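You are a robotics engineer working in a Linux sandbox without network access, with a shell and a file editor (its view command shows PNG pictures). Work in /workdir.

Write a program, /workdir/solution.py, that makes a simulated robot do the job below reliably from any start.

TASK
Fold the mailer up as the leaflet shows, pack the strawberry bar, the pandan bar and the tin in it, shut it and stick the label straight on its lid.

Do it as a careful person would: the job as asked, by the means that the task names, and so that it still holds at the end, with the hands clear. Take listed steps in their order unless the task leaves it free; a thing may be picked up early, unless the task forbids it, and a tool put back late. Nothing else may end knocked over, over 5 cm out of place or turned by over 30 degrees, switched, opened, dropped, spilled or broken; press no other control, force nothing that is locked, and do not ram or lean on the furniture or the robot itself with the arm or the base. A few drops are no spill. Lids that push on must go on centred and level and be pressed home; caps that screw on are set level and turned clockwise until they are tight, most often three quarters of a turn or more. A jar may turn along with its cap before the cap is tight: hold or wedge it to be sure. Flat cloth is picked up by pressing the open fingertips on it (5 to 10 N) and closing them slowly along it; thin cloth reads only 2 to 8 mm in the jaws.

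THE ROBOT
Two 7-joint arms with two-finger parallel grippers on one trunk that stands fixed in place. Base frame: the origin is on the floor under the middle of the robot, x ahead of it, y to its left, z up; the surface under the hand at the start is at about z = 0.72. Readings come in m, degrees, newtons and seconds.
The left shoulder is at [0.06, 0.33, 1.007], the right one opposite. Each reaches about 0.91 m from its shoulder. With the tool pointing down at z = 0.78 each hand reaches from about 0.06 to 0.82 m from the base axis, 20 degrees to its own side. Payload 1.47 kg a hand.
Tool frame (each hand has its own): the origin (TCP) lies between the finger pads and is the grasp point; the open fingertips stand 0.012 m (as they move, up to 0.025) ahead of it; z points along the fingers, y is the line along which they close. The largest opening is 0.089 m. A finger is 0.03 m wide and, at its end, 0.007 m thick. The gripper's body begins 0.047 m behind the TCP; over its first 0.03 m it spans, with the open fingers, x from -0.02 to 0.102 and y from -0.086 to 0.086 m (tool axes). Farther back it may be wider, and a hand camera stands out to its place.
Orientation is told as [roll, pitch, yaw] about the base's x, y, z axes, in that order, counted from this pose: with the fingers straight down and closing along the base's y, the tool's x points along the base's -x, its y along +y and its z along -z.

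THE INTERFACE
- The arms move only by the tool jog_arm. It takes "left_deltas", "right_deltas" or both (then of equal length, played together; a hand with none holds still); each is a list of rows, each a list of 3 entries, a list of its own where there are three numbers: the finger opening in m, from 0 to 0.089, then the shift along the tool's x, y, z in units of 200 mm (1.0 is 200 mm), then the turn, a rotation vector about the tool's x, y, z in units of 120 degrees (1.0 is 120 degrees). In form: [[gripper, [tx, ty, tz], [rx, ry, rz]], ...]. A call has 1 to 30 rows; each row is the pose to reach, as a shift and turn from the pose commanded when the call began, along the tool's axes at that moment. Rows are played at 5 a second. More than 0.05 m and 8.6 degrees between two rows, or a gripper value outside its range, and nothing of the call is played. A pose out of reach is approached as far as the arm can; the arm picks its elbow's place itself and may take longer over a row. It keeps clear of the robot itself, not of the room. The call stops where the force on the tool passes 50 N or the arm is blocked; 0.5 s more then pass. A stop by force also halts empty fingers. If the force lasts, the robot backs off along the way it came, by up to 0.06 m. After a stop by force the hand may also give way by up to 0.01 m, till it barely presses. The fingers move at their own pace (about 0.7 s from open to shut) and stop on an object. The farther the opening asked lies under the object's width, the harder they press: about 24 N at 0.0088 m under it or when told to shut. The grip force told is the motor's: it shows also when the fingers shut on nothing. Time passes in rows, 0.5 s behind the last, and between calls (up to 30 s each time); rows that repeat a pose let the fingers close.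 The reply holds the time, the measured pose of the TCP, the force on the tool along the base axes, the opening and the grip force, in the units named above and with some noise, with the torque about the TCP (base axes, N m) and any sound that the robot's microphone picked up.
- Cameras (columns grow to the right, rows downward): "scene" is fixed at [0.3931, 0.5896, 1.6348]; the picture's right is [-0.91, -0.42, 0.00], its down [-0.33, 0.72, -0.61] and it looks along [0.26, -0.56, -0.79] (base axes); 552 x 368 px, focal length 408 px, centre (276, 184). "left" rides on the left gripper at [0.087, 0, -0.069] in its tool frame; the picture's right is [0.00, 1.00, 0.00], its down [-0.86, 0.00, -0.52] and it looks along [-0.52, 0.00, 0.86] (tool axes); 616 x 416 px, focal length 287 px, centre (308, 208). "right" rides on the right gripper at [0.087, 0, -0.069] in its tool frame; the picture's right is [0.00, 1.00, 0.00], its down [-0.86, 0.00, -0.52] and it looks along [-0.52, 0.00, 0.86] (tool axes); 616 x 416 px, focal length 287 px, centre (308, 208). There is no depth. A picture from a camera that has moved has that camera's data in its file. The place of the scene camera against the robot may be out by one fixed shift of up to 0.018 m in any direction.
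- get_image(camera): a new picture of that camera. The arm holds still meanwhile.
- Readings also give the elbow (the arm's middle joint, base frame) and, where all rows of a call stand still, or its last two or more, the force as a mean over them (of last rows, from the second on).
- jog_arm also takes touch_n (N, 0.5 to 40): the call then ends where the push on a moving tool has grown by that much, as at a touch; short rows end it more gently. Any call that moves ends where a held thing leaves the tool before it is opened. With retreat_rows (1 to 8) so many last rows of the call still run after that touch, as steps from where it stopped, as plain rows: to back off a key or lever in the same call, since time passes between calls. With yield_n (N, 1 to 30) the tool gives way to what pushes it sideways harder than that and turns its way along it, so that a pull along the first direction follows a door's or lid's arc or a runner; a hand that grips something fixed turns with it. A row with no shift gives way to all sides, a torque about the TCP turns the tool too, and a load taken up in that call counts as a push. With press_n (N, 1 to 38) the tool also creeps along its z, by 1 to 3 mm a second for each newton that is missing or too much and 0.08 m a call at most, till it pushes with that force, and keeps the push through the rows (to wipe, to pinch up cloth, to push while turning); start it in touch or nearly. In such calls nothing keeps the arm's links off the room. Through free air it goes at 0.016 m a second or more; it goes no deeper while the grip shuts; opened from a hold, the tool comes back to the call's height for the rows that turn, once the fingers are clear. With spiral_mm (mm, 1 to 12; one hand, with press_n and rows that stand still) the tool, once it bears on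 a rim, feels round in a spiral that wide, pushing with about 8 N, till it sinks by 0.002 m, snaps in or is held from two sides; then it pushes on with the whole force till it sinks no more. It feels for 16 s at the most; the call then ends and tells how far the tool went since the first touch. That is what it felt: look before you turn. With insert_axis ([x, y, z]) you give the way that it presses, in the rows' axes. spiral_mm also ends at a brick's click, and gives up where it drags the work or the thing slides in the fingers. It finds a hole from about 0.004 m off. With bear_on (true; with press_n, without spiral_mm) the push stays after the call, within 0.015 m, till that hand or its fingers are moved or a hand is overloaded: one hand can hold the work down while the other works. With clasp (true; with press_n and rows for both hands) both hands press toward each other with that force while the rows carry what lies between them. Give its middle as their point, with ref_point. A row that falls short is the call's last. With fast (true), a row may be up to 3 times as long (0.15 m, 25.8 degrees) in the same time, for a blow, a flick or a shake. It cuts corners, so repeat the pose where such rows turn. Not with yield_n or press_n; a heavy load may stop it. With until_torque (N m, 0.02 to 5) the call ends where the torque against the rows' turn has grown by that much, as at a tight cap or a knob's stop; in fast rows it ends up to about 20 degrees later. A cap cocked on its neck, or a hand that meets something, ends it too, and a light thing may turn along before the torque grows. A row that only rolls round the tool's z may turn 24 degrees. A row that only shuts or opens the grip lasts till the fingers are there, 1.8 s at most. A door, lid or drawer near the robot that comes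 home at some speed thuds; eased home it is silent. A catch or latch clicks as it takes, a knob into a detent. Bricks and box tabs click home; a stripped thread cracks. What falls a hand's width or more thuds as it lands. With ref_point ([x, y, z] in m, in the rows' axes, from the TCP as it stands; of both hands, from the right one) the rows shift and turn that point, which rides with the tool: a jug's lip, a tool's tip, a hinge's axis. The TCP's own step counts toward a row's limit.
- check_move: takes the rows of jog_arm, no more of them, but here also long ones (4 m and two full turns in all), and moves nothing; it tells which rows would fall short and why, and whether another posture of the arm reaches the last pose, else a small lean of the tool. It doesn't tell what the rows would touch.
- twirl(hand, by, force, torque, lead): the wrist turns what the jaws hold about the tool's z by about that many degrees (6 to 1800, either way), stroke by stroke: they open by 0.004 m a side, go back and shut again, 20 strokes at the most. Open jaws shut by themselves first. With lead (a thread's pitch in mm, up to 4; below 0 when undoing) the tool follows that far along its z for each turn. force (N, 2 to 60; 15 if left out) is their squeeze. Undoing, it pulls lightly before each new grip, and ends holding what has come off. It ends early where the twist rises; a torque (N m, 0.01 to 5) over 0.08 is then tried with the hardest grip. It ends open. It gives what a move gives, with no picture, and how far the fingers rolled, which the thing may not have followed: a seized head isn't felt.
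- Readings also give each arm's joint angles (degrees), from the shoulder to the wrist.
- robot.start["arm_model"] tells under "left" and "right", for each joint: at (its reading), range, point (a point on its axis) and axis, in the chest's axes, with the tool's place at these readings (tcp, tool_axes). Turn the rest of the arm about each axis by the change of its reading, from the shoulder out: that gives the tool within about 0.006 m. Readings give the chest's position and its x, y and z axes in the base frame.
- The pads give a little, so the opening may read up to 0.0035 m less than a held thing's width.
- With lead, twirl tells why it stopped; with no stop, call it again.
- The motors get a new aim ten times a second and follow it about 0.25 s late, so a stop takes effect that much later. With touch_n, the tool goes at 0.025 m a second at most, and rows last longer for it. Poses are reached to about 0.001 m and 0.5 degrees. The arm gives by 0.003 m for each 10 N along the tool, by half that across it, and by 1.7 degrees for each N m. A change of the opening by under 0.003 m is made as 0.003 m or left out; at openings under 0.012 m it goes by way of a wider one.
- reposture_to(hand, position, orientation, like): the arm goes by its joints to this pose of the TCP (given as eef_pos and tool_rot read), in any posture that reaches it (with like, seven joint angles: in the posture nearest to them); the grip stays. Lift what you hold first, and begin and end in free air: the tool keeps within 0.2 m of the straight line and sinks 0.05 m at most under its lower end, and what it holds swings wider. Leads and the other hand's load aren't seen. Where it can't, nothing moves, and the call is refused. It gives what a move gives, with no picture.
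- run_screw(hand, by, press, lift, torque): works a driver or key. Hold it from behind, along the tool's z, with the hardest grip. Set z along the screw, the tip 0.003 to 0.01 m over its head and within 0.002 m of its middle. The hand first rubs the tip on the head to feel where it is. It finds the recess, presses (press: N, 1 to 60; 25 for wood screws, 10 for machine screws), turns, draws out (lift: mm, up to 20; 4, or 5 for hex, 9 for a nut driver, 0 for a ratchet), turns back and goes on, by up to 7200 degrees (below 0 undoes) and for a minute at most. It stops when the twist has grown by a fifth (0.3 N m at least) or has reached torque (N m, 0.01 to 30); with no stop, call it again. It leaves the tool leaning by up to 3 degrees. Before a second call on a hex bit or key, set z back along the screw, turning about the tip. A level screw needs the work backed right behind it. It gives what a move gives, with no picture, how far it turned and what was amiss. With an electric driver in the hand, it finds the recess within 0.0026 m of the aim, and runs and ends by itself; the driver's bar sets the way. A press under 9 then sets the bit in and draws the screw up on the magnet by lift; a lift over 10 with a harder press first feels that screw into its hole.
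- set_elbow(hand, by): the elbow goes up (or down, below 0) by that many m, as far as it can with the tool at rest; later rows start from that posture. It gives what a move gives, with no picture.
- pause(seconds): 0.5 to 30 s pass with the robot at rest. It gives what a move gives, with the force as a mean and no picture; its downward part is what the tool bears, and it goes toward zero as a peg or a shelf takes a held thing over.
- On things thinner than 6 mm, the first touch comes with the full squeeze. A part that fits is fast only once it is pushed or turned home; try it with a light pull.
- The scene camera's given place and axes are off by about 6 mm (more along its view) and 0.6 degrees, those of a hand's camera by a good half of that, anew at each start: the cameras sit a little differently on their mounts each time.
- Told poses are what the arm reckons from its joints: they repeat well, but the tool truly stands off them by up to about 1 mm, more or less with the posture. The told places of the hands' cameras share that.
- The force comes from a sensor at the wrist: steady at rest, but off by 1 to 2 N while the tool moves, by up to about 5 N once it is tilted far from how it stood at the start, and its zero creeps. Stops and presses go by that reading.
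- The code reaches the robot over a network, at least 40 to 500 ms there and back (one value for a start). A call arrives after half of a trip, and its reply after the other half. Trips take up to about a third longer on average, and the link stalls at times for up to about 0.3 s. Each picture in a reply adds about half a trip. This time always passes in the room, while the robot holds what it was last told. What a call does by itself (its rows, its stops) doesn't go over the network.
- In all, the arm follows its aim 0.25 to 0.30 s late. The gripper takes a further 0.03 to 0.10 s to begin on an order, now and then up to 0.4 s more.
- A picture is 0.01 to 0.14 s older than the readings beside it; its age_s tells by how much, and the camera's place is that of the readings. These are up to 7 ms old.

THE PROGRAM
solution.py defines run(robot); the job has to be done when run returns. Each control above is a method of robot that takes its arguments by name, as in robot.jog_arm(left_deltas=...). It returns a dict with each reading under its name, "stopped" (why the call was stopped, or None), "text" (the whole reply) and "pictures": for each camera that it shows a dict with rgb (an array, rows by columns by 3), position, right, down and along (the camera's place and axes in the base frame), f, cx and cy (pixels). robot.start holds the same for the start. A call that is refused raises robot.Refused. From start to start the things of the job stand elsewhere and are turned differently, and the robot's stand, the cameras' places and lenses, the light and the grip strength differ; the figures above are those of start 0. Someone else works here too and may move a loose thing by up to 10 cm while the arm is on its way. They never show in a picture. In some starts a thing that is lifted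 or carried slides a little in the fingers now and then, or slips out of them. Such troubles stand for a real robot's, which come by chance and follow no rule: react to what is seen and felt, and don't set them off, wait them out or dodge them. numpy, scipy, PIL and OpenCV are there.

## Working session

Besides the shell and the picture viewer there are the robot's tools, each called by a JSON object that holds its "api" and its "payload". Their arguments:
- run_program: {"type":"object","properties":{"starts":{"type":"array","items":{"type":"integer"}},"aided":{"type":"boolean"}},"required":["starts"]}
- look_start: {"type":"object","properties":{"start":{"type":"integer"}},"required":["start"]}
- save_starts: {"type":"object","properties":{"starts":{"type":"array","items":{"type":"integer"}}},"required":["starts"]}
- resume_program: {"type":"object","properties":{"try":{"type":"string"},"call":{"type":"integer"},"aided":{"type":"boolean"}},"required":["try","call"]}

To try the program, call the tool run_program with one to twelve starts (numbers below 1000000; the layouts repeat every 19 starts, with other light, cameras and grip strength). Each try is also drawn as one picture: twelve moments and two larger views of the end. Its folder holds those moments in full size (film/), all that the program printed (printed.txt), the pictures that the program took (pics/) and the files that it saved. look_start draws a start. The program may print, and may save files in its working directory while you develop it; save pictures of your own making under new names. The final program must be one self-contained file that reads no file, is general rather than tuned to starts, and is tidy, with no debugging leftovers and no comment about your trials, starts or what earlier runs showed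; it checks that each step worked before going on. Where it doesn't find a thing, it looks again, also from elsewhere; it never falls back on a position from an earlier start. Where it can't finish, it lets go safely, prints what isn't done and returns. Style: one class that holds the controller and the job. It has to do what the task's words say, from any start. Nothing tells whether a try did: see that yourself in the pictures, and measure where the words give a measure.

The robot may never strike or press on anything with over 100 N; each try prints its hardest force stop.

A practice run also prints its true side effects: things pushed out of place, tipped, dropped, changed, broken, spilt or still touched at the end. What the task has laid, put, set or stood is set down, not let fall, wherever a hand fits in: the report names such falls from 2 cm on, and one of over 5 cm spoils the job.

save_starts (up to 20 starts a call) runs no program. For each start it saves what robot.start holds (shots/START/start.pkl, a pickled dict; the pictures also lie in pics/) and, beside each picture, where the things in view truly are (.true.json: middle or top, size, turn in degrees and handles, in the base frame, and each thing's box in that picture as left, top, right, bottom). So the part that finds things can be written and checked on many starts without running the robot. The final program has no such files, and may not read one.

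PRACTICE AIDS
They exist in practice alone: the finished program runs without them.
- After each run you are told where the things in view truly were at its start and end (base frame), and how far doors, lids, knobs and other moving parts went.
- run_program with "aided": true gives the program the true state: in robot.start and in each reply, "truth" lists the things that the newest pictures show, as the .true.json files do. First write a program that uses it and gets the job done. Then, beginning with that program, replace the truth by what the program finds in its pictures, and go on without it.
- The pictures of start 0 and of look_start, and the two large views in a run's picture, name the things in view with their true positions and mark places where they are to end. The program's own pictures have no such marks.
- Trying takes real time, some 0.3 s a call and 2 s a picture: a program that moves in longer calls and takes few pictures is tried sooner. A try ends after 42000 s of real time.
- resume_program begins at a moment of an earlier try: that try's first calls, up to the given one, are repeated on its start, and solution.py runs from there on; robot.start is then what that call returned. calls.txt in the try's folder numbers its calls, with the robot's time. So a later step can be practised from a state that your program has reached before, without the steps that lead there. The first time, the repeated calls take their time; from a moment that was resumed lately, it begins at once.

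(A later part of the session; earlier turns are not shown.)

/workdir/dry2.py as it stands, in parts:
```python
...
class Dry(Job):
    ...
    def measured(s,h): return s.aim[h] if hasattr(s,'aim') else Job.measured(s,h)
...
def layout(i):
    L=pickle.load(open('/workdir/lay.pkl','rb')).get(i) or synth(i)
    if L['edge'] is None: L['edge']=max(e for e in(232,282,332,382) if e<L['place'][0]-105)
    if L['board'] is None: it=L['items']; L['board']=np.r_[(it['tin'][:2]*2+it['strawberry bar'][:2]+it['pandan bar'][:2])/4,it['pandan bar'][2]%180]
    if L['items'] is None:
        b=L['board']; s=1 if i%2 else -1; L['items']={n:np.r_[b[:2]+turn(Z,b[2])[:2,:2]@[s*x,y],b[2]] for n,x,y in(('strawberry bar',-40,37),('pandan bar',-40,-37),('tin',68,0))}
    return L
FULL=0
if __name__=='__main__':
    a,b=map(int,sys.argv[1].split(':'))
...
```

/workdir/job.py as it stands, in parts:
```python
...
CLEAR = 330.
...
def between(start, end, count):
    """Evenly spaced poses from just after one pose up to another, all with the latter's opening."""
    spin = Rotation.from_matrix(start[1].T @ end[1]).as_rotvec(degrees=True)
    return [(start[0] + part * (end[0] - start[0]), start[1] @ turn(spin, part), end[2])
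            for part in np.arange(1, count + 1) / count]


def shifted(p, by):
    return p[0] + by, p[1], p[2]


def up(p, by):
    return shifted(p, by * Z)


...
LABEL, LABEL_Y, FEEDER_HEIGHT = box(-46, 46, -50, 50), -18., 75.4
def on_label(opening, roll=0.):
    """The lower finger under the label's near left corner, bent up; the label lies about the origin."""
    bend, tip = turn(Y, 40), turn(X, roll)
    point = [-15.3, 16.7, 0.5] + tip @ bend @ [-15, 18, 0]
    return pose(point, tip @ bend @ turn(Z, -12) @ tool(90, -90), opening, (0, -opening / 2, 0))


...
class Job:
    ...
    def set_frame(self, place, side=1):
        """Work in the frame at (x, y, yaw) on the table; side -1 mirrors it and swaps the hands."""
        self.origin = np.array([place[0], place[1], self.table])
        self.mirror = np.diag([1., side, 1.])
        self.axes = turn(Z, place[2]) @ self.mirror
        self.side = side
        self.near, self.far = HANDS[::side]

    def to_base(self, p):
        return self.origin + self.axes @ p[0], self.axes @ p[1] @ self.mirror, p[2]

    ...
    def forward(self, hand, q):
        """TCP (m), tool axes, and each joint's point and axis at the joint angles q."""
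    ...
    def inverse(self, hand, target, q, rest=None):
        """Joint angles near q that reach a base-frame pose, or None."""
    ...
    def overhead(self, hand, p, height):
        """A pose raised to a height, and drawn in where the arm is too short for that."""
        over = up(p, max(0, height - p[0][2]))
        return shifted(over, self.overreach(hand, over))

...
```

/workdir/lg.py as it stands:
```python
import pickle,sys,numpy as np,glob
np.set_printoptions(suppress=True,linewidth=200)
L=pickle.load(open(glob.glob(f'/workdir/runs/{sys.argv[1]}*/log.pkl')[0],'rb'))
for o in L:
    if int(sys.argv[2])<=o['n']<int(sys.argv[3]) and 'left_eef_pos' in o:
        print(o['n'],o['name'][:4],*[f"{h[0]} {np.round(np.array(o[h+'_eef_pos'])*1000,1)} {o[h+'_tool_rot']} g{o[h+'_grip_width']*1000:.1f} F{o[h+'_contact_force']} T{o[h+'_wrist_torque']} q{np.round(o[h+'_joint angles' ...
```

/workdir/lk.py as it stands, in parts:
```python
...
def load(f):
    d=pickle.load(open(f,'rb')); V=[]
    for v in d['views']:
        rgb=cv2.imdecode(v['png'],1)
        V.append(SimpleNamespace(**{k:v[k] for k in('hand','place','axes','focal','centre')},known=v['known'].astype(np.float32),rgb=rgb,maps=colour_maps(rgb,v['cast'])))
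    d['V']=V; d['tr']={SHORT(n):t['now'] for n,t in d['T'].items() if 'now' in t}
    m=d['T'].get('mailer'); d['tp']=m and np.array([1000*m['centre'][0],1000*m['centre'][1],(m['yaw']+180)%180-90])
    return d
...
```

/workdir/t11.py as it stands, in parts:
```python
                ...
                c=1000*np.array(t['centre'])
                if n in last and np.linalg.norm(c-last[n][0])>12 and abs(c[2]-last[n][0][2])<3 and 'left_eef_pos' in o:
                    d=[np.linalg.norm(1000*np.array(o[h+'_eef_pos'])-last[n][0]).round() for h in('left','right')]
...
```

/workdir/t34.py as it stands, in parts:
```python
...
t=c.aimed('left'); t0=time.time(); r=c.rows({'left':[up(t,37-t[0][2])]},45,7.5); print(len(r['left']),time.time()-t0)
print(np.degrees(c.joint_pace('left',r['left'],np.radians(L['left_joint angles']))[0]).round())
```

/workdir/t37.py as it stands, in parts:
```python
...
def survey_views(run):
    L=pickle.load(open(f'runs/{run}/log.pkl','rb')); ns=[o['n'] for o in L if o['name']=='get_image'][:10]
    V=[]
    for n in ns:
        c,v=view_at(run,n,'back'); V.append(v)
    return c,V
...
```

{"api": "run_program", "payload": {"starts": [91,232,105,88,93,94], "aided": true}}

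```text
start 91: the program ran to its end; ended at 1335 s after 690 calls; force stops 0; side effects: none; picture: runs/080_start91/film.png
truly, at the start (base frame, m): mailer middle [0.376, 0.03, 0.721], turned -63.0 degrees; strawberry bar middle [0.534, -0.39, 0.735], turned 44.0 degrees; mailer inside top [0.38, 0.032, 0.723], turned -63.0 degrees; pandan bar middle [0.48, -0.339, 0.735], turned 47.0 degrees; tin middle [0.583, -0.287, 0.738], turned 46.0 degrees; label middle [0.536, 0.333, 0.795], turned -72.0 degrees; sample board middle [0.54, -0.34, 0.723], turned 46.0 degrees; mailer back wall middle [0.46, 0.072, 0.721], turned to -0.0 degrees (shut 90.0, open 0.0); mailer right inner wall middle [0.472, -0.159, 0.721], turned to 0.0 degrees (shut 90.0, open 0.0); mailer left back ear middle [0.407, 0.175, 0.721], turned to 0.0 degrees (shut 90.0, open 0.0); mailer lid middle [0.542, 0.114, 0.721], turned to -0.0 degrees (shut 90.0, open 0.0); mailer left lid wing middle [0.492, 0.212, 0.721], turned to 0.0 degrees (shut 90.0, open 0.0); mailer right wall top middle [0.453, -0.123, 0.721], turned to 0.0 degrees (shut 90.0, open 0.0); mailer left outer wall middle [0.317, 0.147, 0.721], turned to -0.0 degrees (shut 90.0, open 0.0); mailer right back ear middle [0.511, -0.031, 0.721], turned to 0.0 degrees (shut 90.0, open 0.0); mailer left wall top middle [0.299, 0.183, 0.721], turned to 0.0 degrees (shut 90.0, open 0.0)
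truly, at the end (base frame, m): label middle [0.45, -0.042, 0.796], turned -98.0 degrees; label feeder middle [0.571, 0.344, 0.757], turned -72.0 degrees; barcode reader middle [0.34, 0.59, 0.742], turned -30.0 degrees; sample board middle [0.54, -0.34, 0.723], turned 46.0 degrees; mailer right wall top middle [0.439, -0.114, 0.796], turned to 91.0 degrees (shut 90.0, open 0.0); mailer right outer wall middle [0.438, -0.117, 0.759], turned to 89.6 degrees (shut 90.0, open 0.0); mailer right lid wing middle [0.442, -0.106, 0.766], turned to 90.1 degrees (shut 90.0, open 0.0); mailer right inner wall middle [0.439, -0.11, 0.759], turned to 88.4 degrees (shut 90.0, open 0.0); mailer left wall top middle [0.464, 0.065, 0.796], turned to 93.6 degrees (shut 90.0, open 0.0); mailer left outer wall middle [0.465, 0.068, 0.759], turned to 89.7 degrees (shut 90.0, open 0.0)
truly, parts that move: mailer back wall turns from 90 (shut) to 0 (open) degrees: -0 at the start, -0 to 161.3 on the way, 90.9 at the end; mailer right inner wall turns from 90 (shut) to 0 (open) degrees: 0 at the start, 0 to 108.8 on the way, 88.4 at the end; mailer left back ear turns from 90 (shut) to 0 (open) degrees: 0 at the start, -74.3 to 154.1 on the way, 89.5 at the end; mailer lid turns from 90 (shut) to 0 (open) degrees: -0 at the start, -1.5 to 91.5 on the way, 91.5 at the end; mailer left lid wing turns from 90 (shut) to 0 (open) degrees: 0 at the start, -0.4 to 154.3 on the way, 90.5 at the end; mailer right wall top turns from 90 (shut) to 0 (open) degrees: 0 at the start, -0.4 to 92.2 on the way, 91 at the end; mailer left outer wall turns from 90 (shut) to 0 (open) degrees: -0 at the start, -0 to 90.3 on the way, 89.7 at the end; mailer right back ear turns from 90 (shut) to 0 (open) degrees: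 0 at the start, -74.3 to 152 on the way, 89.5 at the end
slip [1.6 1.7 3.9] 0.96 true centre [ 1.8  0.1 -1.2] t3: F 0.6 -0.1 -0.2 g 42/6 | 
str [ 4 51 12] 0 t0; pan [  5 -52  12] 0 t0; tin [-9 -2 15] -83 t0
  !555 refused right it found no way there; nothing moved
lab dabbed g 29.9 lab [  2 -18  76] -90 t2: F -0.3 -0.2 -0.2 g 30/0 |

start 232: the program ran to its end; ended at 1399 s after 690 calls; force stops 0; side effects: none; picture: runs/080_start232/film.png
truly, at the start (base frame, m): mailer middle [0.377, -0.013, 0.721], turned -76.0 degrees; strawberry bar middle [0.533, -0.263, 0.735], turned -100.0 degrees; mailer inside top [0.381, -0.012, 0.723], turned -76.0 degrees; pandan bar middle [0.606, -0.274, 0.735], turned -97.0 degrees; tin middle [0.552, -0.375, 0.738], turned -98.0 degrees; label middle [0.566, 0.267, 0.795], turned -106.0 degrees; mailer right inner wall middle [0.427, -0.22, 0.721], turned to 0.0 degrees (shut 90.0, open 0.0); mailer right wall top middle [0.417, -0.18, 0.721], turned to 0.0 degrees (shut 90.0, open 0.0); sample board middle [0.557, -0.307, 0.723], turned -98.0 degrees; mailer right outer wall middle [0.408, -0.141, 0.721], turned to -0.0 degrees (shut 90.0, open 0.0); mailer right front ear middle [0.314, -0.147, 0.721], turned to -0.0 degrees (shut 90.0, open 0.0); mailer right back ear middle [0.494, -0.104, 0.721], turned to 0.0 degrees (shut 90.0, open 0.0); mailer left outer wall middle [0.347, 0.114, 0.721], turned to -0.0 degrees (shut 90.0, open 0.0); mailer left back ear middle [0.44, 0.12, 0.721], turned to 0.0 degrees (shut 90.0, open 0.0); mailer left wall top middle [0.337, 0.154, 0.721], turned to 0.0 degrees (shut 90.0, open 0.0); mailer back wall middle [0.469, 0.009, 0.721], turned to -0.0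 degrees (shut 90.0, open 0.0)
truly, at the end (base frame, m): label middle [0.45, -0.04, 0.796], turned -97.0 degrees; barcode reader middle [0.34, 0.54, 0.742], turned -30.0 degrees; sample board middle [0.557, -0.307, 0.723], turned -98.0 degrees; mailer right wall top middle [0.437, -0.113, 0.797], turned to 90.0 degrees (shut 90.0, open 0.0); label feeder middle [0.601, 0.257, 0.757], turned -106.0 degrees; mailer right outer wall middle [0.436, -0.117, 0.759], turned to 89.6 degrees (shut 90.0, open 0.0); mailer right lid wing middle [0.44, -0.105, 0.766], turned to 90.5 degrees (shut 90.0, open 0.0); mailer right inner wall middle [0.437, -0.109, 0.76], turned to 89.4 degrees (shut 90.0, open 0.0); mailer left wall top middle [0.462, 0.065, 0.796], turned to 93.7 degrees (shut 90.0, open 0.0); yellow t-shirt middle [0.671, 0.553, 0.752], its own corners (two of the hem, then the upper outer ends) [[0.675, 0.474, 0.721], [0.667, 0.546, 0.721], [0.769, 0.602, 0.721], [0.594, 0.498, 0.721]], the middle of its top edge [0.694, 0.637, 0.725], 21% lying open; mailer left outer wall middle [0.463, 0.069, 0.759], turned to 89.7 degrees (shut 90.0, open 0.0)
truly, parts that move: mailer right inner wall turns from 90 (shut) to 0 (open) degrees: 0 at the start, 0 to 109.6 on the way, 89.4 at the end; mailer right wall top turns from 90 (shut) to 0 (open) degrees: 0 at the start, -0.3 to 91.3 on the way, 90 at the end; mailer right outer wall turns from 90 (shut) to 0 (open) degrees: -0 at the start, -0 to 90.3 on the way, 89.6 at the end; mailer right front ear turns from 90 (shut) to 0 (open) degrees: -0 at the start, -68.1 to 152.9 on the way, 89.5 at the end; mailer right back ear turns from 90 (shut) to 0 (open) degrees: 0 at the start, -73.2 to 153.6 on the way, 89.5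 at the end; mailer left outer wall turns from 90 (shut) to 0 (open) degrees: -0 at the start, -0 to 90.3 on the way, 89.7 at the end; mailer left back ear turns from 90 (shut) to 0 (open) degrees: 0 at the start, -73.2 to 154.8 on the way, 89.5 at the end; mailer left wall top turns from 90 (shut) to 0 (open) degrees: 0 at the start, -0.4 to 98.1 on the way, 93.7 at the end
str [ 3 52 12] 0 t0; pan [  6 -52  12] 0 t0; tin [-10   0  15] 2 t0
lab dabbed g 30.4 lab [  2 -16  76] -89 t2: F -0.7 -0.4 -0.1 g 30/0 |

start 105: the program ran to its end; ended at 1304 s after 658 calls; force stops 0; side effects: none; picture: runs/080_start105/film.png
truly, at the start (base frame, m): mailer middle [0.504, 0.124, 0.721], turned -88.0 degrees; strawberry bar middle [0.639, -0.143, 0.735], turned -104.0 degrees; mailer inside top [0.508, 0.124, 0.723], turned -88.0 degrees; pandan bar middle [0.711, -0.158, 0.735], turned -101.0 degrees; tin middle [0.652, -0.256, 0.738], turned -102.0 degrees; label middle [0.674, 0.364, 0.795], turned -68.0 degrees; mailer left front ear middle [0.407, 0.236, 0.721], turned to -0.0 degrees (shut 90.0, open 0.0); mailer right inner wall middle [0.512, -0.088, 0.721], turned to 0.0 degrees (shut 90.0, open 0.0); mailer left outer wall middle [0.499, 0.255, 0.721], turned to -0.0 degrees (shut 90.0, open 0.0); mailer front wall middle [0.41, 0.121, 0.721], turned to 0.0 degrees (shut 90.0, open 0.0); mailer left wall top middle [0.497, 0.296, 0.721], turned to 0.0 degrees (shut 90.0, open 0.0); mailer right wall top middle [0.51, -0.048, 0.721], turned to 0.0 degrees (shut 90.0, open 0.0); mailer left inner wall middle [0.496, 0.336, 0.721], turned to 0.0 degrees (shut 90.0, open 0.0); mailer right front ear middle [0.416, 0.005, 0.721],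 turned to -0.0 degrees (shut 90.0, open 0.0); mailer right outer wall middle [0.509, -0.007, 0.721], turned to -0.0 degrees (shut 90.0, open 0.0); mailer left back ear middle [0.592, 0.243, 0.721], turned to 0.0 degrees (shut 90.0, open 0.0)
truly, at the end (base frame, m): label middle [0.454, -0.044, 0.796], turned -97.0 degrees; mailer right wall top middle [0.439, -0.115, 0.797], turned to 90.1 degrees (shut 90.0, open 0.0); barcode reader middle [0.44, 0.64, 0.742], turned -30.0 degrees; mailer right outer wall middle [0.439, -0.118, 0.759], turned to 89.6 degrees (shut 90.0, open 0.0); mailer right lid wing middle [0.443, -0.107, 0.766], turned to 90.6 degrees (shut 90.0, open 0.0); label feeder middle [0.708, 0.378, 0.757], turned -68.0 degrees
truly, parts that move: mailer left front ear turns from 90 (shut) to 0 (open) degrees: -0 at the start, -68.1 to 154.2 on the way, 89.5 at the end; mailer right inner wall turns from 90 (shut) to 0 (open) degrees: 0 at the start, 0 to 109.1 on the way, 89.3 at the end; mailer left outer wall turns from 90 (shut) to 0 (open) degrees: -0 at the start, -0 to 90.3 on the way, 89.6 at the end; mailer front wall turns from 90 (shut) to 0 (open) degrees: 0 at the start, 0 to 159.7 on the way, 89.4 at the end; mailer left wall top turns from 90 (shut) to 0 (open) degrees: 0 at the start, -0.4 to 91.2 on the way, 90 at the end; mailer right wall top turns from 90 (shut) to 0 (open) degrees: 0 at the start, -0.3 to 98.1 on the way, 90.1 at the end; mailer left inner wall turns from 90 (shut) to 0 (open) degrees: 0 at the start, -0.1 to 109.8 on the way, 89.5 at the end; mailer right front ear turns from 90 (shut) to 0 (open) degrees: -0 at the start, -68.1 to 157.1 on the way, 89.5 at the end
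str [ 3 52 12] 0 t0; pan [  5 -52  12] 0 t0; tin [-9 -1 15] -2 t0
lab dabbed g 30.0 lab [  4 -18  76] -89 t2: F -0.1 1.1 1.3 g 30/0 |

start 88: the program ran to its end; ended at 1413 s after 711 calls; force stops 0; side effects: none; picture: runs/080_start88/film.png
truly, at the start (base frame, m): mailer middle [0.405, 0.082, 0.721], turned -79.0 degrees; strawberry bar middle [0.577, -0.155, 0.735], turned -104.0 degrees; mailer inside top [0.409, 0.083, 0.723], turned -79.0 degrees; pandan bar middle [0.649, -0.171, 0.735], turned -101.0 degrees; tin middle [0.589, -0.268, 0.738], turned -102.0 degrees; label middle [0.637, 0.365, 0.795], turned -66.0 degrees; mailer right inner wall middle [0.446, -0.126, 0.721], turned to 0.0 degrees (shut 90.0, open 0.0); mailer right wall top middle [0.438, -0.086, 0.721], turned to 0.0 degrees (shut 90.0, open 0.0); sample board middle [0.598, -0.201, 0.723], turned -102.0 degrees; mailer right outer wall middle [0.43, -0.046, 0.721], turned to -0.0 degrees (shut 90.0, open 0.0); mailer left outer wall middle [0.38, 0.211, 0.721], turned to -0.0 degrees (shut 90.0, open 0.0); mailer left back ear middle [0.474, 0.213, 0.721], turned to 0.0 degrees (shut 90.0, open 0.0); mailer right front ear middle [0.336, -0.048, 0.721], turned to -0.0 degrees (shut 90.0, open 0.0); mailer left wall top middle [0.372, 0.251, 0.721], turned to 0.0 degrees (shut 90.0, open 0.0); mailer left inner wall middle [0.365, 0.291, 0.721], turned to 0.0 degrees (shut 90.0, open 0.0); mailer back wall middle [0.498, 0.1, 0.721], turned to -0.0 degrees (shut 90.0, open 0.0)
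truly, at the end (base frame, m): label middle [0.449, -0.041, 0.796], turned -99.0 degrees; mailer right wall top middle [0.438, -0.114, 0.796], turned to 90.7 degrees (shut 90.0, open 0.0); barcode reader middle [0.39, 0.64, 0.742], turned -30.0 degrees; mailer right outer wall middle [0.437, -0.117, 0.759], turned to 89.6 degrees (shut 90.0, open 0.0); mailer right lid wing middle [0.441, -0.106, 0.766], turned to 90.7 degrees (shut 90.0, open 0.0); mailer right inner wall middle [0.438, -0.11, 0.759], turned to 88.7 degrees (shut 90.0, open 0.0); label feeder middle [0.671, 0.38, 0.757], turned -66.0 degrees; mailer left wall top middle [0.463, 0.065, 0.796], turned to 91.8 degrees (shut 90.0, open 0.0); sample board middle [0.598, -0.201, 0.723], turned -102.0 degrees; mailer left outer wall middle [0.463, 0.068, 0.759], turned to 89.6 degrees (shut 90.0, open 0.0)
truly, parts that move: mailer right inner wall turns from 90 (shut) to 0 (open) degrees: 0 at the start, 0 to 108.3 on the way, 88.7 at the end; mailer right wall top turns from 90 (shut) to 0 (open) degrees: 0 at the start, -0.3 to 98.2 on the way, 90.7 at the end; mailer right outer wall turns from 90 (shut) to 0 (open) degrees: -0 at the start, -0 to 90.3 on the way, 89.6 at the end; mailer left outer wall turns from 90 (shut) to 0 (open) degrees: -0 at the start, -0 to 90.3 on the way, 89.6 at the end; mailer left back ear turns from 90 (shut) to 0 (open) degrees: 0 at the start, -71 to 152.7 on the way, 89.5 at the end; mailer right front ear turns from 90 (shut) to 0 (open) degrees: -0 at the start, -69 to 157 on the way, 89.5 at the end; mailer left wall top turns from 90 (shut) to 0 (open) degrees: 0 at the start, -0.2 to 92.9 on the way, 91.8 at the end; mailer left inner wall turns from 90 (shut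) to 0 (open) degrees: 0 at the start, 0 to 109 on the way, 87.7 at the end
str [ 5 51 12] 0 t0; pan [  5 -52  12] 0 t0; tin [-9  1 15] 4 t0
lab dabbed g 30.0 lab [  1 -16  76] 89 t2: F 0.2 0.1 -0.2 g 30/0 |

start 93: the program ran to its end; ended at 1222 s after 616 calls; force stops 0; side effects: none; picture: runs/080_start93/film.png
truly, at the start (base frame, m): mailer middle [0.467, 0.007, 0.721], turned -112.0 degrees; strawberry bar middle [0.608, -0.31, 0.735], turned -74.0 degrees; mailer inside top [0.471, 0.006, 0.723], turned -112.0 degrees; pandan bar middle [0.678, -0.287, 0.735], turned -71.0 degrees; tin middle [0.675, -0.402, 0.738], turned -72.0 degrees; label middle [0.639, 0.349, 0.795], turned -93.0 degrees; mailer left front ear middle [0.424, 0.149, 0.721], turned to -0.0 degrees (shut 90.0, open 0.0); mailer left outer wall middle [0.516, 0.129, 0.721], turned to -0.0 degrees (shut 90.0, open 0.0); mailer left wall top middle [0.532, 0.167, 0.721], turned to 0.0 degrees (shut 90.0, open 0.0); mailer front wall middle [0.38, 0.042, 0.721], turned to 0.0 degrees (shut 90.0, open 0.0); mailer right inner wall middle [0.387, -0.189, 0.721], turned to 0.0 degrees (shut 90.0, open 0.0); mailer left inner wall middle [0.547, 0.204, 0.721], turned to 0.0 degrees (shut 90.0, open 0.0); mailer right wall top middle [0.403, -0.152, 0.721], turned to 0.0 degrees (shut 90.0, open 0.0); mailer left back ear middle [0.596, 0.079, 0.721], turned to 0.0 degrees (shut 90.0, open 0.0); mailer right back ear middle [0.51, -0.134, 0.721], turned to 0.0 degrees (shut 90.0, open 0.0); mailer right outer wall middle [0.418, -0.114, 0.721], turned to -0.0 degrees (shut 90.0, open 0.0)
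truly, at the end (base frame, m): label middle [0.542, 0.307, 0.72], turned 37.0 degrees; barcode reader clear key middle [0.416, 0.588, 0.763], slid to -0.0 (shut 0.0, open 0.002); barcode reader power key middle [0.43, 0.612, 0.763], slid to -0.0 (shut 0.0, open 0.002); barcode reader middle [0.44, 0.59, 0.742], turned -30.0 degrees; mailer right wall top middle [0.439, -0.105, 0.796], turned to 91.8 degrees (shut 90.0, open 0.0); mailer right outer wall middle [0.438, -0.108, 0.759], turned to 89.6 degrees (shut 90.0, open 0.0); mailer right lid wing middle [0.442, -0.097, 0.766], turned to 90.5 degrees (shut 90.0, open 0.0); mailer right inner wall middle [0.439, -0.101, 0.759], turned to 87.6 degrees (shut 90.0, open 0.0); mailer left wall top middle [0.465, 0.073, 0.797], turned to 87.7 degrees (shut 90.0, open 0.0); label feeder middle [0.676, 0.347, 0.757], turned -93.0 degrees; sample board middle [0.649, -0.339, 0.723], turned -72.0 degrees; mailer left outer wall middle [0.466, 0.077, 0.759], turned to 89.6 degrees (shut 90.0, open 0.0)
truly, parts that move: mailer left front ear turns from 90 (shut) to 0 (open) degrees: -0 at the start, -66.1 to 153.1 on the way, 89.5 at the end; mailer left outer wall turns from 90 (shut) to 0 (open) degrees: -0 at the start, -0 to 90.3 on the way, 89.6 at the end; mailer left wall top turns from 90 (shut) to 0 (open) degrees: 0 at the start, -0.2 to 88.8 on the way, 87.7 at the end; mailer front wall turns from 90 (shut) to 0 (open) degrees: 0 at the start, 0 to 159.1 on the way, 89.4 at the end; mailer right inner wall turns from 90 (shut) to 0 (open) degrees: 0 at the start, 0 to 108.5 on the way, 87.6 at the end; mailer left inner wall turns from 90 (shut) to 0 (open) degrees: 0 at the start, 0 to 109.8 on the way, 91.8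 at the end; mailer right wall top turns from 90 (shut) to 0 (open) degrees: 0 at the start, -0.4 to 97.7 on the way, 91.8 at the end; mailer left back ear turns from 90 (shut) to 0 (open) degrees: 0 at the start, -72.7 to 151 on the way, 89.5 at the end
look@70 s0.73 err [-0.6  0.4 -0.1] 
look@101 s0.69 err [-1.4  1.5  0. ] back=32(33)
look@125 s0.67 err [-1.3  1.3 -0.2] back=95(96) lid=2(1) tuck=-0(0) Lbe=-37(-37) Rbe=-35(-37)
look@186 s0.78 err [ 0.3 -0.3  0.1] front=34(36)
str [ 5 53 12] 0 t0; pan [  4 -52  12] 0 t0; tin [-10  -1  15] 5 t0
  !604 left hand out of reach, approached as far as the arm can: row 3 (row 3: joint 1 at its end (1 is at the shoulder); short by
STOP: F -0.4 -0.5 -0.2 g 0/23 | 
Trying again: the left arm was stopped on its way.
Trying again: the label is not where it should be.
Giving up: the label is not where it should be. Not done: stick the label on straight.

start 94: the program ran to its end; ended at 1371 s after 664 calls; force stops 0; side effects: none; picture: runs/080_start94/film.png
truly, at the start (base frame, m): mailer middle [0.39, 0.007, 0.721], turned -82.0 degrees; strawberry bar middle [0.601, -0.331, 0.735], turned 81.0 degrees; mailer inside top [0.394, 0.008, 0.723], turned -82.0 degrees; pandan bar middle [0.528, -0.323, 0.735], turned 84.0 degrees; tin middle [0.579, -0.22, 0.738], turned 83.0 degrees; label middle [0.628, 0.374, 0.795], turned -105.0 degrees; mailer right inner wall middle [0.417, -0.203, 0.721], turned to 0.0 degrees (shut 90.0, open 0.0); sample board middle [0.576, -0.288, 0.723], turned 83.0 degrees; mailer left back ear middle [0.466, 0.133, 0.721], turned to 0.0 degrees (shut 90.0, open 0.0); mailer right wall top middle [0.412, -0.163, 0.721], turned to 0.0 degrees (shut 90.0, open 0.0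); mailer back wall middle [0.483, 0.019, 0.721], turned to -0.0 degrees (shut 90.0, open 0.0); mailer left outer wall middle [0.372, 0.137, 0.721], turned to -0.0 degrees (shut 90.0, open 0.0); mailer left lid wing middle [0.559, 0.14, 0.721], turned to 0.0 degrees (shut 90.0, open 0.0); mailer left wall top middle [0.367, 0.177, 0.721], turned to 0.0 degrees (shut 90.0, open 0.0); mailer right outer wall middle [0.407, -0.123, 0.721], turned to -0.0 degrees (shut 90.0, open 0.0); mailer lid middle [0.575, 0.031, 0.721], turned to -0.0 degrees (shut 90.0, open 0.0)
truly, at the end (base frame, m): label middle [0.449, -0.042, 0.796], turned -98.0 degrees; mailer right wall top middle [0.437, -0.114, 0.796], turned to 92.0 degrees (shut 90.0, open 0.0); barcode reader middle [0.39, 0.64, 0.742], turned -30.0 degrees; sample board middle [0.576, -0.288, 0.723], turned 83.0 degrees; mailer right outer wall middle [0.436, -0.117, 0.759], turned to 89.6 degrees (shut 90.0, open 0.0); label feeder middle [0.664, 0.365, 0.757], turned -105.0 degrees; mailer right lid wing middle [0.44, -0.106, 0.766], turned to 90.8 degrees (shut 90.0, open 0.0); mailer right inner wall middle [0.437, -0.11, 0.759], turned to 87.5 degrees (shut 90.0, open 0.0); mailer left wall top middle [0.462, 0.065, 0.796], turned to 93.0 degrees (shut 90.0, open 0.0); mailer left outer wall middle [0.462, 0.068, 0.759], turned to 89.7 degrees (shut 90.0, open 0.0)
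truly, parts that move: mailer right inner wall turns from 90 (shut) to 0 (open) degrees: 0 at the start, 0 to 109.6 on the way, 87.5 at the end; mailer left back ear turns from 90 (shut) to 0 (open) degrees: 0 at the start, -73.4 to 153.3 on the way, 89.5 at the end; mailer right wall top turns from 90 (shut) to 0 (open) degrees: 0 at the start, -0.4 to 93.2 on the way, 92 at the end; mailer back wall turns from 90 (shut) to 0 (open) degrees: -0 at the start, -0 to 161.1 on the way, 90.9 at the end; mailer left outer wall turns from 90 (shut) to 0 (open) degrees: -0 at the start, -0 to 90.3 on the way, 89.7 at the end; mailer left lid wing turns from 90 (shut) to 0 (open) degrees: 0 at the start, -0.1 to 153.8 on the way, 90.3 at the end; mailer left wall top turns from 90 (shut) to 0 (open) degrees: 0 at the start, -0.3 to 97.9 on the way, 93 at the end; mailer right outer wall turns from 90 (shut) to 0 (open) degrees: -0 at the start, -0 to 90.3 on the way, 89.6 at the end
look@101 s0.80 err [-0.7  1.3  0.4] back=96(97) lid=3(1) tuck=-0(0) Lbe=-36(-38) Rbe=-40(-38)
str [ 4 53 12] 0 t0; pan [  5 -51  12] 0 t0; tin [-10   0  15] -2 t0
lab dabbed g 30.1 lab [  2 -17  76] -90 t2: F -0.0 0.3 0.2 g 30/0 |
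```

```bash
cd /workdir && python3 lg.py 080_start93 590 607 left; grep -A12 "== label" runs/080_start93/trace.txt | cut -c1-230; for s in 91 232 105 88 94; do n=$(grep "lab up" runs/080_start$s/trace.txt | cut -d' ' -f1); echo $s; python3 lg.py 080_start$s $((n-1)) $((n+3)) left | sed 's/F\[.*q\[/q[/' | sed -n '2,3p;5p'; done; python3 -c "
import pickle,numpy as np; print(pickle.load(open('shots/8/start.pkl','rb'))['arm_model']['left']['range'])"
```

```text
590 jog_ l [414.1   1.8 851.4] [0.0, -0.1, -98.5] g0.0 F[-0.6, 0.4, -0.5] T[-0.06, -0.11, 0.02] q[ 42  11   1 124   0  45 124]
591 repo l [414.4   1.7 851.4] [0.0, -0.1, -98.5] g0.0 F[-0.4, 0.3, -0.2] T[-0.05, -0.08, 0.01] q[ 42  11   1 123   0  45 124]
592 jog_ l [ 413.8    2.2 1008.9] [0.1, -0.1, -98.5] g0.0 F[-0.7, 0.3, -0.2] T[-0.04, -0.14, 0.02] q[ 41   1   2 109   0  70 124]
593 repo l [ 610.5  345.  1008.6] [-1.8, -4.5, 20.3] g0.0 F[-0.9, 0.0, -0.1] T[0.0, -0.15, 0.02] q[ -39   14   42   98  -10   67 -155]
594 paus l [ 610.5  344.9 1008.7] [-1.8, -4.6, 20.3] g0.0 F[-0.8, 0.0, -0.1] T[0.0, -0.12, 0.02] q[ -39   14   42   98  -10   67 -154]
596 jog_ l [ 609.2  345.1 1049.7] [-1.8, -4.6, 20.3] g0.0 F[-0.6, 0.5, -0.3] T[-0.06, -0.12, 0.0] q[ -39   13   42   92   -9   73 -155]
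597 repo l [ 588.9  392.2 1050.1] [50.8, -7.9, -102.7] g0.0 F[-0.6, -0.7, -0.2] T[0.07, -0.09, 0.1] q[ 36 -18 -42 136  43  15  33]
598 jog_ l [569.6 392.8 815.7] [50.6, -7.5, -102.8] g30.0 F[-0.9, -0.5, -0.1] T[0.06, -0.11, 0.1] q[ 94 -69 -98 144  45 -36 -10]
599 jog_ l [606.4 391.1 833.4] [50.6, -7.5, -102.7] g30.0 F[-0.9, -0.7, 0.0] T[0.07, -0.1, 0.12] q[100 -65 -98 136  51 -32 -11]
600 jog_ l [596.3 391.5 822.3] [50.7, -7.5, -102.9] g0.4 F[-1.6, 0.1, 0.9] T[0.03, -0.11, -0.01] q[ 98 -67 -98 138  48 -34 -11]
601 jog_ l [596.9 379.1 835.4] [46.6, 17.2, -103.1] g0.4 F[-0.1, 0.2, -0.1] T[0.03, -0.1, 0.06] q[ 114  -61 -102  139   44  -56  -12]
602 jog_ l [566.7 388.  955.4] [48.9, 2.4, -102.7] g0.4 F[-0.4, 0.1, -0.1] T[0.0, -0.08, 0.02] q[ 90 -51 -74 136  84 -37 -32]
603 jog_ l [428.9 -15.7 956.4] [49.0, 2.1, -107.6] g0.4 F[-0.4, -0.4, -0.3] T[0.05, -0.09, 0.07] q[176 -34 -98 129  81 -67  25]
604 jog_ l [429.5 -14.2 927.7] [49.0, 2.2, -107.6] g0.4 F[-0.5, -0.4, -0.2] T[0.06, -0.08, 0.07] q[175 -62 -91 129  65 -90  20]
606 jog_ l [429.4 -14.1 927.4] [49.0, 2.2, -107.6] g16.0 F[-0.5, -0.5, -0.2] T[0.07, -0.09, 0.09] q[175 -62 -91 129  65 -90  20]
== label @590 t=1167
595 label [639.6 349.1  -3.5] 0.75 0.91 err [ 0.6  0.1 -0.5]
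600 lab pinch g 0.4 lab [134 387  85] -85 t0: F -1.6 0.0 0.9 g 0/24 |  | -165 -376 1 -98.0 t0
602 lab up g 0.4 lab [ 95 389 185] 89 t54: F -0.4 0.1 -0.1 g 0/23 |  | -165 -376 1 -98.0 t0
  !604 left hand out of reach, approached as far as the arm can: row 3 (row 3: joint 1 at its end (1 is at the shoulder); short by 0.011 m and 0.0 degrees)
604 STOP: F -0.4 -0.5 -0.2 g 0/23 | 
612 label [540.4 345.2   1.8] 0.57 0.08 err [  -1.6   38.2 -125.2]
612 label [607.5 501.1  25.8] 0.51 0.03 err [  65.5  194.1 -101.2]
612 label [569.3 265.7  55.5] 0.51 0.05 err [ 27.3 -41.3 -71.5]
612 label [555.6 421.1 -44. ] 0.48 0.00 err [  13.6  114.1 -171. ]
615 label [539.8 345.1   3.9] 0.59 0.14 err [  -2.2   38.1 -123.1]
615 label [565.4 266.4  50.8] 0.51 0.04 err [ 23.4 -40.6 -76.2]
615 label [570.8 420.8 -53.4] 0.51 0.02 err [  28.8  113.8 -180.4]
91
631 jog_ l [453.2 342.3 955.4] [49.0, 2.3, -80.8] g0.5 q[ 20 -22   4 162  85 -25  28]
632 jog_ l [426.3 -26.5 956.1] [49.0, 2.1, -107.3] g0.5 q[ 40  11  30 127  97 -43  25]
232
631 jog_ l [503.6 320.9 955.3] [49.2, 2.4, -115.8] g0.3 q[ 84 -58 -63 146  92 -37 -42]
632 jog_ l [427.2 -25.8 956.6] [49.0, 2.0, -107.2] g0.3 q[118  17 -55 123 119 -27  11]
105
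600 jog_ l [590.3 368.8 955.2] [49.0, 2.2, -77.7] g0.5 q[ 20   3  -8 138  74 -20  33]
601 jog_ l [429.2 -28.4 956.5] [48.8, 2.3, -107.4] g0.5 q[ 47  11  22 126  99 -41  24]
88
653 jog_ l [553.4 365.7 955.3] [48.8, 2.2, -74.9] g0.5 q[-63 -19  59 154 -10 -12 117]
654 jog_ l [426.8 -25.7 956.6] [49.0, 2.4, -107.7] g0.5 q[-29 -31  77 148  -6   0 135]
94
606 jog_ l [564.3 428.3 955.1] [48.9, 2.2, -114.5] g0.3 q[-13  -6  -4 138  78  29 -18]
607 jog_ l [426.8 -26.4 956.9] [49.1, 2.2, -107.5] g0.3 q[-53 -26 108 118 148 -21 -17]
[[-175.0, 175.0], [-116.0, 118.0], [-175.0, 175.0], [-3.0, 181.0], [-175.0, 175.0], [-95.0, 178.0], [-175.0, 175.0]]
```

```bash
cd /workdir && cat > t43.py <<'E'
exec(open('dry2.py').read().split("if __name__")[0])
c=Dry(layout(8)); c.set_frame((0,0,0))
for s in (93,91,232,105,88,94):
    run=f'runs/080_start{s}'; L={o['n']:o for o in pickle.load(open(run+'/log.pkl','rb')) if 'left_eef_pos' in o}
    n=int([l for l in open(run+'/trace.txt') if 'lab pinch' in l][0].split()[0])
    def P(k): c.reply=L[k]; return Job.measured(c,'left')
    q=np.radians(L[n-3]['left_joint angles']); out=[]
    for k in range(n-2,n+5):
        a,b=P(k-1),P(k)
        for p in between(a,b,max(2,int(np.linalg.norm(a[0]-b[0])/25))):
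            r=c.inverse('left',p,q); q=q if r is None else r
        if k in(n-2,n+2,n+4): out.append(f"{np.degrees(q).round().astype(int)} vs {np.round(L[k]['left_joint angles']).astype(int)}")
    print(s,*[re.sub(' +',' ',o) for o in out],sep='\n   ')
E
OMP_NUM_THREADS=1 python3 t43.py
```

```text
93
   [ 117 -24 -127 132 131 14 -67] vs [ 94 -69 -98 144 45 -36 -10]
   [ 142 9 -146 140 95 15 -15] vs [ 90 -51 -74 136 84 -37 -32]
   [127 27 -68 126 132 -16 3] vs [175 -62 -91 129 65 -90 20]
91
   [ 3 20 -5 172 -1 -63 102] vs [ -4 20 1 172 1 -63 100]
   [ 25 -22 0 162 85 -27 28] vs [ 20 -22 4 162 85 -25 28]
   [ 48 15 22 131 87 -42 38] vs [ 42 16 28 131 86 -44 38]
232
   [ 88 -71 -92 154 54 -32 -24] vs [ 88 -67 -94 155 48 -30 -16]
   [ 86 -62 -64 146 90 -42 -41] vs [ 84 -58 -63 146 92 -37 -42]
   [ 174 -22 -102 132 86 -55 27] vs [122 27 -60 128 115 -18 22]
105
   [-14 27 12 147 8 -45 92] vs [-17 28 15 147 9 -46 90]
   [ 25 3 -12 138 73 -20 34] vs [ 20 3 -8 138 74 -20 33]
   [ 54 15 14 130 89 -40 37] vs [ 48 15 21 130 88 -41 37]
88
   [-133 -38 126 153 -16 -51 139] vs [-134 -38 126 153 -16 -51 138]
   [-63 -19 59 155 -11 -12 118] vs [-63 -19 59 154 -10 -12 117]
   [-39 -33 89 149 -5 -7 138] vs [-39 -33 89 149 -5 -7 138]
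94
   [-20 17 -2 133 99 39 -40] vs [-19 17 -2 133 99 39 -40]
   [-18 -5 1 137 78 29 -18] vs [-13 -6 -4 138 78 29 -18]
   [-55 -32 110 121 152 -14 -15] vs [-55 -32 111 121 150 -14 -13]
```

```bash
cd /workdir && cat > t44.py <<'E'
exec(open('dry2.py').read().split("if __name__")[0])
c=Dry(layout(8)); hand='left'; ch=c.chain[hand]; lim=np.degrees(ch['limit'])
def path_for(label,place=(452,-22,-8)):
    at=lambda *h,**m: up(on_label(*h,**m),76)
    c.set_frame(label); under=shifted(at(30),[-17,0,-17])
    A=[c.to_base(p) for p in (c.overhead(hand,under,CLEAR),shifted(under,[-20,0,0]),at(30),at(0,roll=25),shifted(at(0,roll=10),[-30,0,130]))]
    c.set_frame(place); A+=[c.to_base(shifted(at(0,roll=r),np.array(b)+LABEL_Y*Y)) for r,b in((10,(22,-22,130)),(10,(6,-6,12)),(0,(0,0,0)),(0,(-60,30,100)))]
    return [A[0]]+[p for a,b in zip(A,A[1:]) for p in between(a,b,max(3,int(np.linalg.norm(a[0]-b[0])/30)))]
def options(T):
    away=T[0][0]/1000-ch['point'][0]; heading=np.degrees(np.arctan2(away[1],away[0]))*ch['axis'][0][2]; out=[]
    for elbow, wrist in ((0, 0), (0, 80), (0, -80), (40, 60), (-40, -60), (40, -60), (-40, 60),(80,0),(-80,0),(80,90),(80,-90)):
        for spin in (-115,0,115):
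            rest=np.radians([heading-elbow,10,elbow,115,wrist,60,spin]); Q=[c.inverse(hand,T[0],rest,rest)]
            while Q[-1] is not None and len(Q)<len(T): Q.append(c.inverse(hand,T[len(Q)],Q[-1]))
            if Q[-1] is None: continue
            q=np.degrees(Q); ease=min(40,(q-lim[:,0]).min(),(lim[:,1]-q).min(),1.5*(178-q[:,3].max()),q[:,3].min()-25)-0.05*np.abs(q[:,[2,4]]).max(0).sum()
            o=(round(ease),round(np.abs(np.diff(q,axis=0)).max()),tuple(q[0].round().astype(int).tolist()),tuple(q[-6].round().astype(int).tolist()))
            if not any(np.abs(np.subtract(o[2],k[2])).max()<12 for k in out): out.append(o)
    return sorted(out,key=lambda o:o[1]-o[0])
if __name__=='__main__':
  for lab in [(639,349,-3),(566,267,-16),(536,333,18),(637,365,24),(652,405,-23),(733,386,1),(532,311,-11),(537,440,13),(520,330,30),(700,300,30),(520,250,-30)]:
    print(lab); [print('   ',*o) for o in options(path_for(lab))[:3]]
E
OMP_NUM_THREADS=1 python3 t44.py
```

```text
(639, 349, -3)
    12 10 (-94, -43, 64, 132, 93, 64, 11) (-39, -72, 105, 142, 131, 23, 45)
    -5 20 (38, -19, -44, 137, 39, 14, 37) (137, 63, -73, 139, 136, 16, 33)
    0 29 (59, -34, -68, 139, -21, 11, 82) (-63, -38, 118, 156, 8, -32, 139)
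(566, 267, -16)
    8 9 (-89, -61, 54, 142, 96, 88, 7) (-34, -91, 103, 145, 127, 37, 62)
    8 19 (39, -35, -41, 149, 20, 17, 46) (55, 23, 8, 149, 49, -47, 85)
    10 29 (28, -30, -30, 147, 38, 21, 32) (93, 25, -31, 153, 37, -38, 105)
(536, 333, 18)
    1 10 (-68, -75, 50, 156, 89, 59, 42) (-36, -83, 104, 144, 127, 32, 56)
    4 18 (-56, -63, 47, 156, 83, 43, 43) (-42, -65, 107, 140, 135, 17, 35)
    -8 10 (-105, -65, 50, 145, -86, -79, -161) (-58, -107, 83, 144, -53, -70, -126)
(637, 365, 24)
    12 11 (-80, -55, 66, 138, 91, 40, 43) (-40, -70, 106, 141, 132, 21, 43)
    14 17 (-28, -19, 27, 145, 30, 1, 81) (60, 23, 3, 150, 48, -46, 88)
    12 27 (-13, -18, 6, 147, -8, 0, 110) (13, 38, 53, 145, 53, -66, 63)
(652, 405, -23)
    9 9 (-134, -40, 84, 111, 91, 90, -6) (-35, -85, 104, 144, 127, 33, 58)
    13 20 (-95, 10, 73, 114, 49, 48, 7) (-42, -66, 106, 140, 134, 19, 38)
    14 28 (-65, 5, 39, 113, 56, 53, 3) (-41, -67, 106, 140, 133, 19, 39)
(733, 386, 1)
    12 11 (-117, -41, 86, 114, 96, 58, 16) (-40, -70, 106, 141, 132, 21, 43)
    13 17 (-76, 10, 69, 118, 44, 15, 36) (-42, -66, 106, 140, 134, 19, 37)
    -3 29 (90, -26, -96, 121, -5, 10, 72) (43, 25, 21, 148, 51, -51, 80)
(532, 311, -11)
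    2 9 (-95, -70, 49, 148, 96, 97, 7) (-31, -102, 102, 146, 127, 46, 69)
    -1 25 (-39, -36, 20, 149, 71, 48, 11) (-46, -57, 108, 138, 142, 12, 22)
    -1 29 (-18, -34, 4, 150, 62, 37, 17) (-51, -48, 110, 134, 159, 7, -3)
(537, 440, 13)
    2 9 (-101, -70, 50, 149, 97, 83, 17) (-32, -97, 103, 146, 127, 42, 66)
    4 21 (-4, -36, -15, 155, 37, 15, 45) (73, 23, -11, 151, 45, -43, 94)
    3 24 (2, -38, -22, 156, 25, 13, 54) (50, 24, 14, 149, 50, -49, 83)
(520, 330, 30)
    0 11 (-63, -88, 54, 158, 83, 57, 64) (-32, -96, 103, 146, 127, 42, 66)
    6 21 (7, -27, 13, 139, 134, -30, -12) (-46, -57, 108, 137, 143, 12, 21)
    -1 23 (30, -26, -4, 142, 119, -38, 3) (48, 24, 16, 149, 50, -49, 82)
(700, 300, 30)
    13 19 (-85, -57, 78, 126, 82, 32, 68) (-41, -69, 106, 141, 132, 20, 41)
    9 17 (-77, -30, 81, 130, 46, 9, 88) (-81, -27, 141, 153, 33, -36, 111)
    8 21 (-75, -26, 79, 132, 32, 6, 98) (-73, -30, 132, 154, 25, -34, 119)
(520, 250, -30)
    9 12 (-82, -47, 48, 141, 84, 89, -5) (-37, -80, 104, 143, 128, 29, 53)
    1 10 (-97, -62, 52, 141, 93, 107, -5) (-31, -103, 102, 146, 127, 47, 70)
    -4 10 (92, 52, -130, 141, 87, 95, -6) (146, 89, -77, 144, 127, 36, 60)
```

```bash
cd /workdir && cat > t45.py <<'E'
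exec(open('dry2.py').read().split("if __name__")[0])
c=Dry(layout(8))
for q in [(-94,-43,64,132,93,64,11),(-39,-72,105,142,131,23,45),(-31,-102,102,146,127,46,69),(-63,-88,54,158,83,57,64),(175,-62,-91,129,65,-90,20),(42,16,28,131,86,-44,38),(-134,-40,84,111,91,90,-6)]:
    t,r,p,a=c.forward('left',np.radians(q)); print(q,'elbow',(1000*p[3]).round(),'wrist',(1000*p[5]).round())
import glob
# joint extremes seen in the label stage of earlier runs
for f in sorted(glob.glob('runs/07[135]*/log.pkl')):
    tr=[l for l in open(f.replace('log.pkl','trace.txt')) if 'lab pinch' in l]
    if not tr: continue
    n=int(tr[0].split()[0]); L={o['n']:o for o in pickle.load(open(f,'rb')) if 'left_eef_pos' in o}
    print(f[5:17],*[re.sub(' +',' ',str(np.round(L[k]['left_joint angles']).astype(int))) for k in (n,n+5)],np.round(L[n+5]['left_elbow'],2))
E
OMP_NUM_THREADS=1 python3 t45.py
```

```text
(-94, -43, 64, 132, 93, 64, 11) elbow [ 120.  151. 1237.] wrist [ 380.  385. 1203.]
(-39, -72, 105, 142, 131, 23, 45) elbow [-128.  113. 1085.] wrist [185.  28. 949.]
(-31, -102, 102, 146, 127, 46, 69) elbow [-157.  140.  936.] wrist [183.  52. 934.]
(-63, -88, 54, 158, 83, 57, 64) elbow [ -35.   51. 1048.] wrist [ 243.  238. 1156.]
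(175, -62, -91, 129, 65, -90, 20) elbow [ 323.  301. 1144.] wrist [ 216.  -25. 1066.]
(42, 16, 28, 131, 86, -44, 38) elbow [ 137.  228. 1276.] wrist [ 201.  -25. 1041.]
(-134, -40, 84, 111, 91, 90, -6) elbow [ 226.  234. 1235.] wrist [ 432.  517. 1220.]
071_start57/ [ 7 26 -7 115 157 13 -58] [129 52 -69 133 154 7 10] [-0.05  0.11  1.17]
071_start58/ [ 19 24 -28 161 -32 -58 111] [ 46 24 16 151 43 -51 89] [0.17 0.2  1.25]
071_start59/ [-35 27 12 117 79 40 -30] [-47 -52 108 138 155 13 7] [-0.07  0.12  1.18]
073_start81/ [-12 10 -9 141 99 41 -42] [-48 -50 108 136 157 11 4] [-0.06  0.12  1.18]
073_start83/ [ 22 25 -38 161 -21 -56 117] [ 84 24 -20 154 40 -43 104] [0.1  0.17 1.25]
073_start87/ [ 91 -63 -100 152 33 -44 11] [138 60 -74 142 146 19 23] [-0.1   0.12  1.14]
073_start89/ [ 77 -57 -101 161 24 -41 20] [ 82 23 -14 156 42 -46 104] [0.1  0.17 1.26]
075_start80/ [ 94 -64 -96 152 42 -30 -6] [ 86 25 -26 154 34 -42 108] [0.09 0.17 1.25]
075_start82/ [ 96 -61 -100 153 32 -35 9] [ 84 25 -24 154 33 -43 108] [0.1  0.17 1.25]
075_start85/ [ 23 28 -44 126 112 46 -29] [-55 -31 109 122 153 -13 -18] [0.01 0.16 1.25]
```

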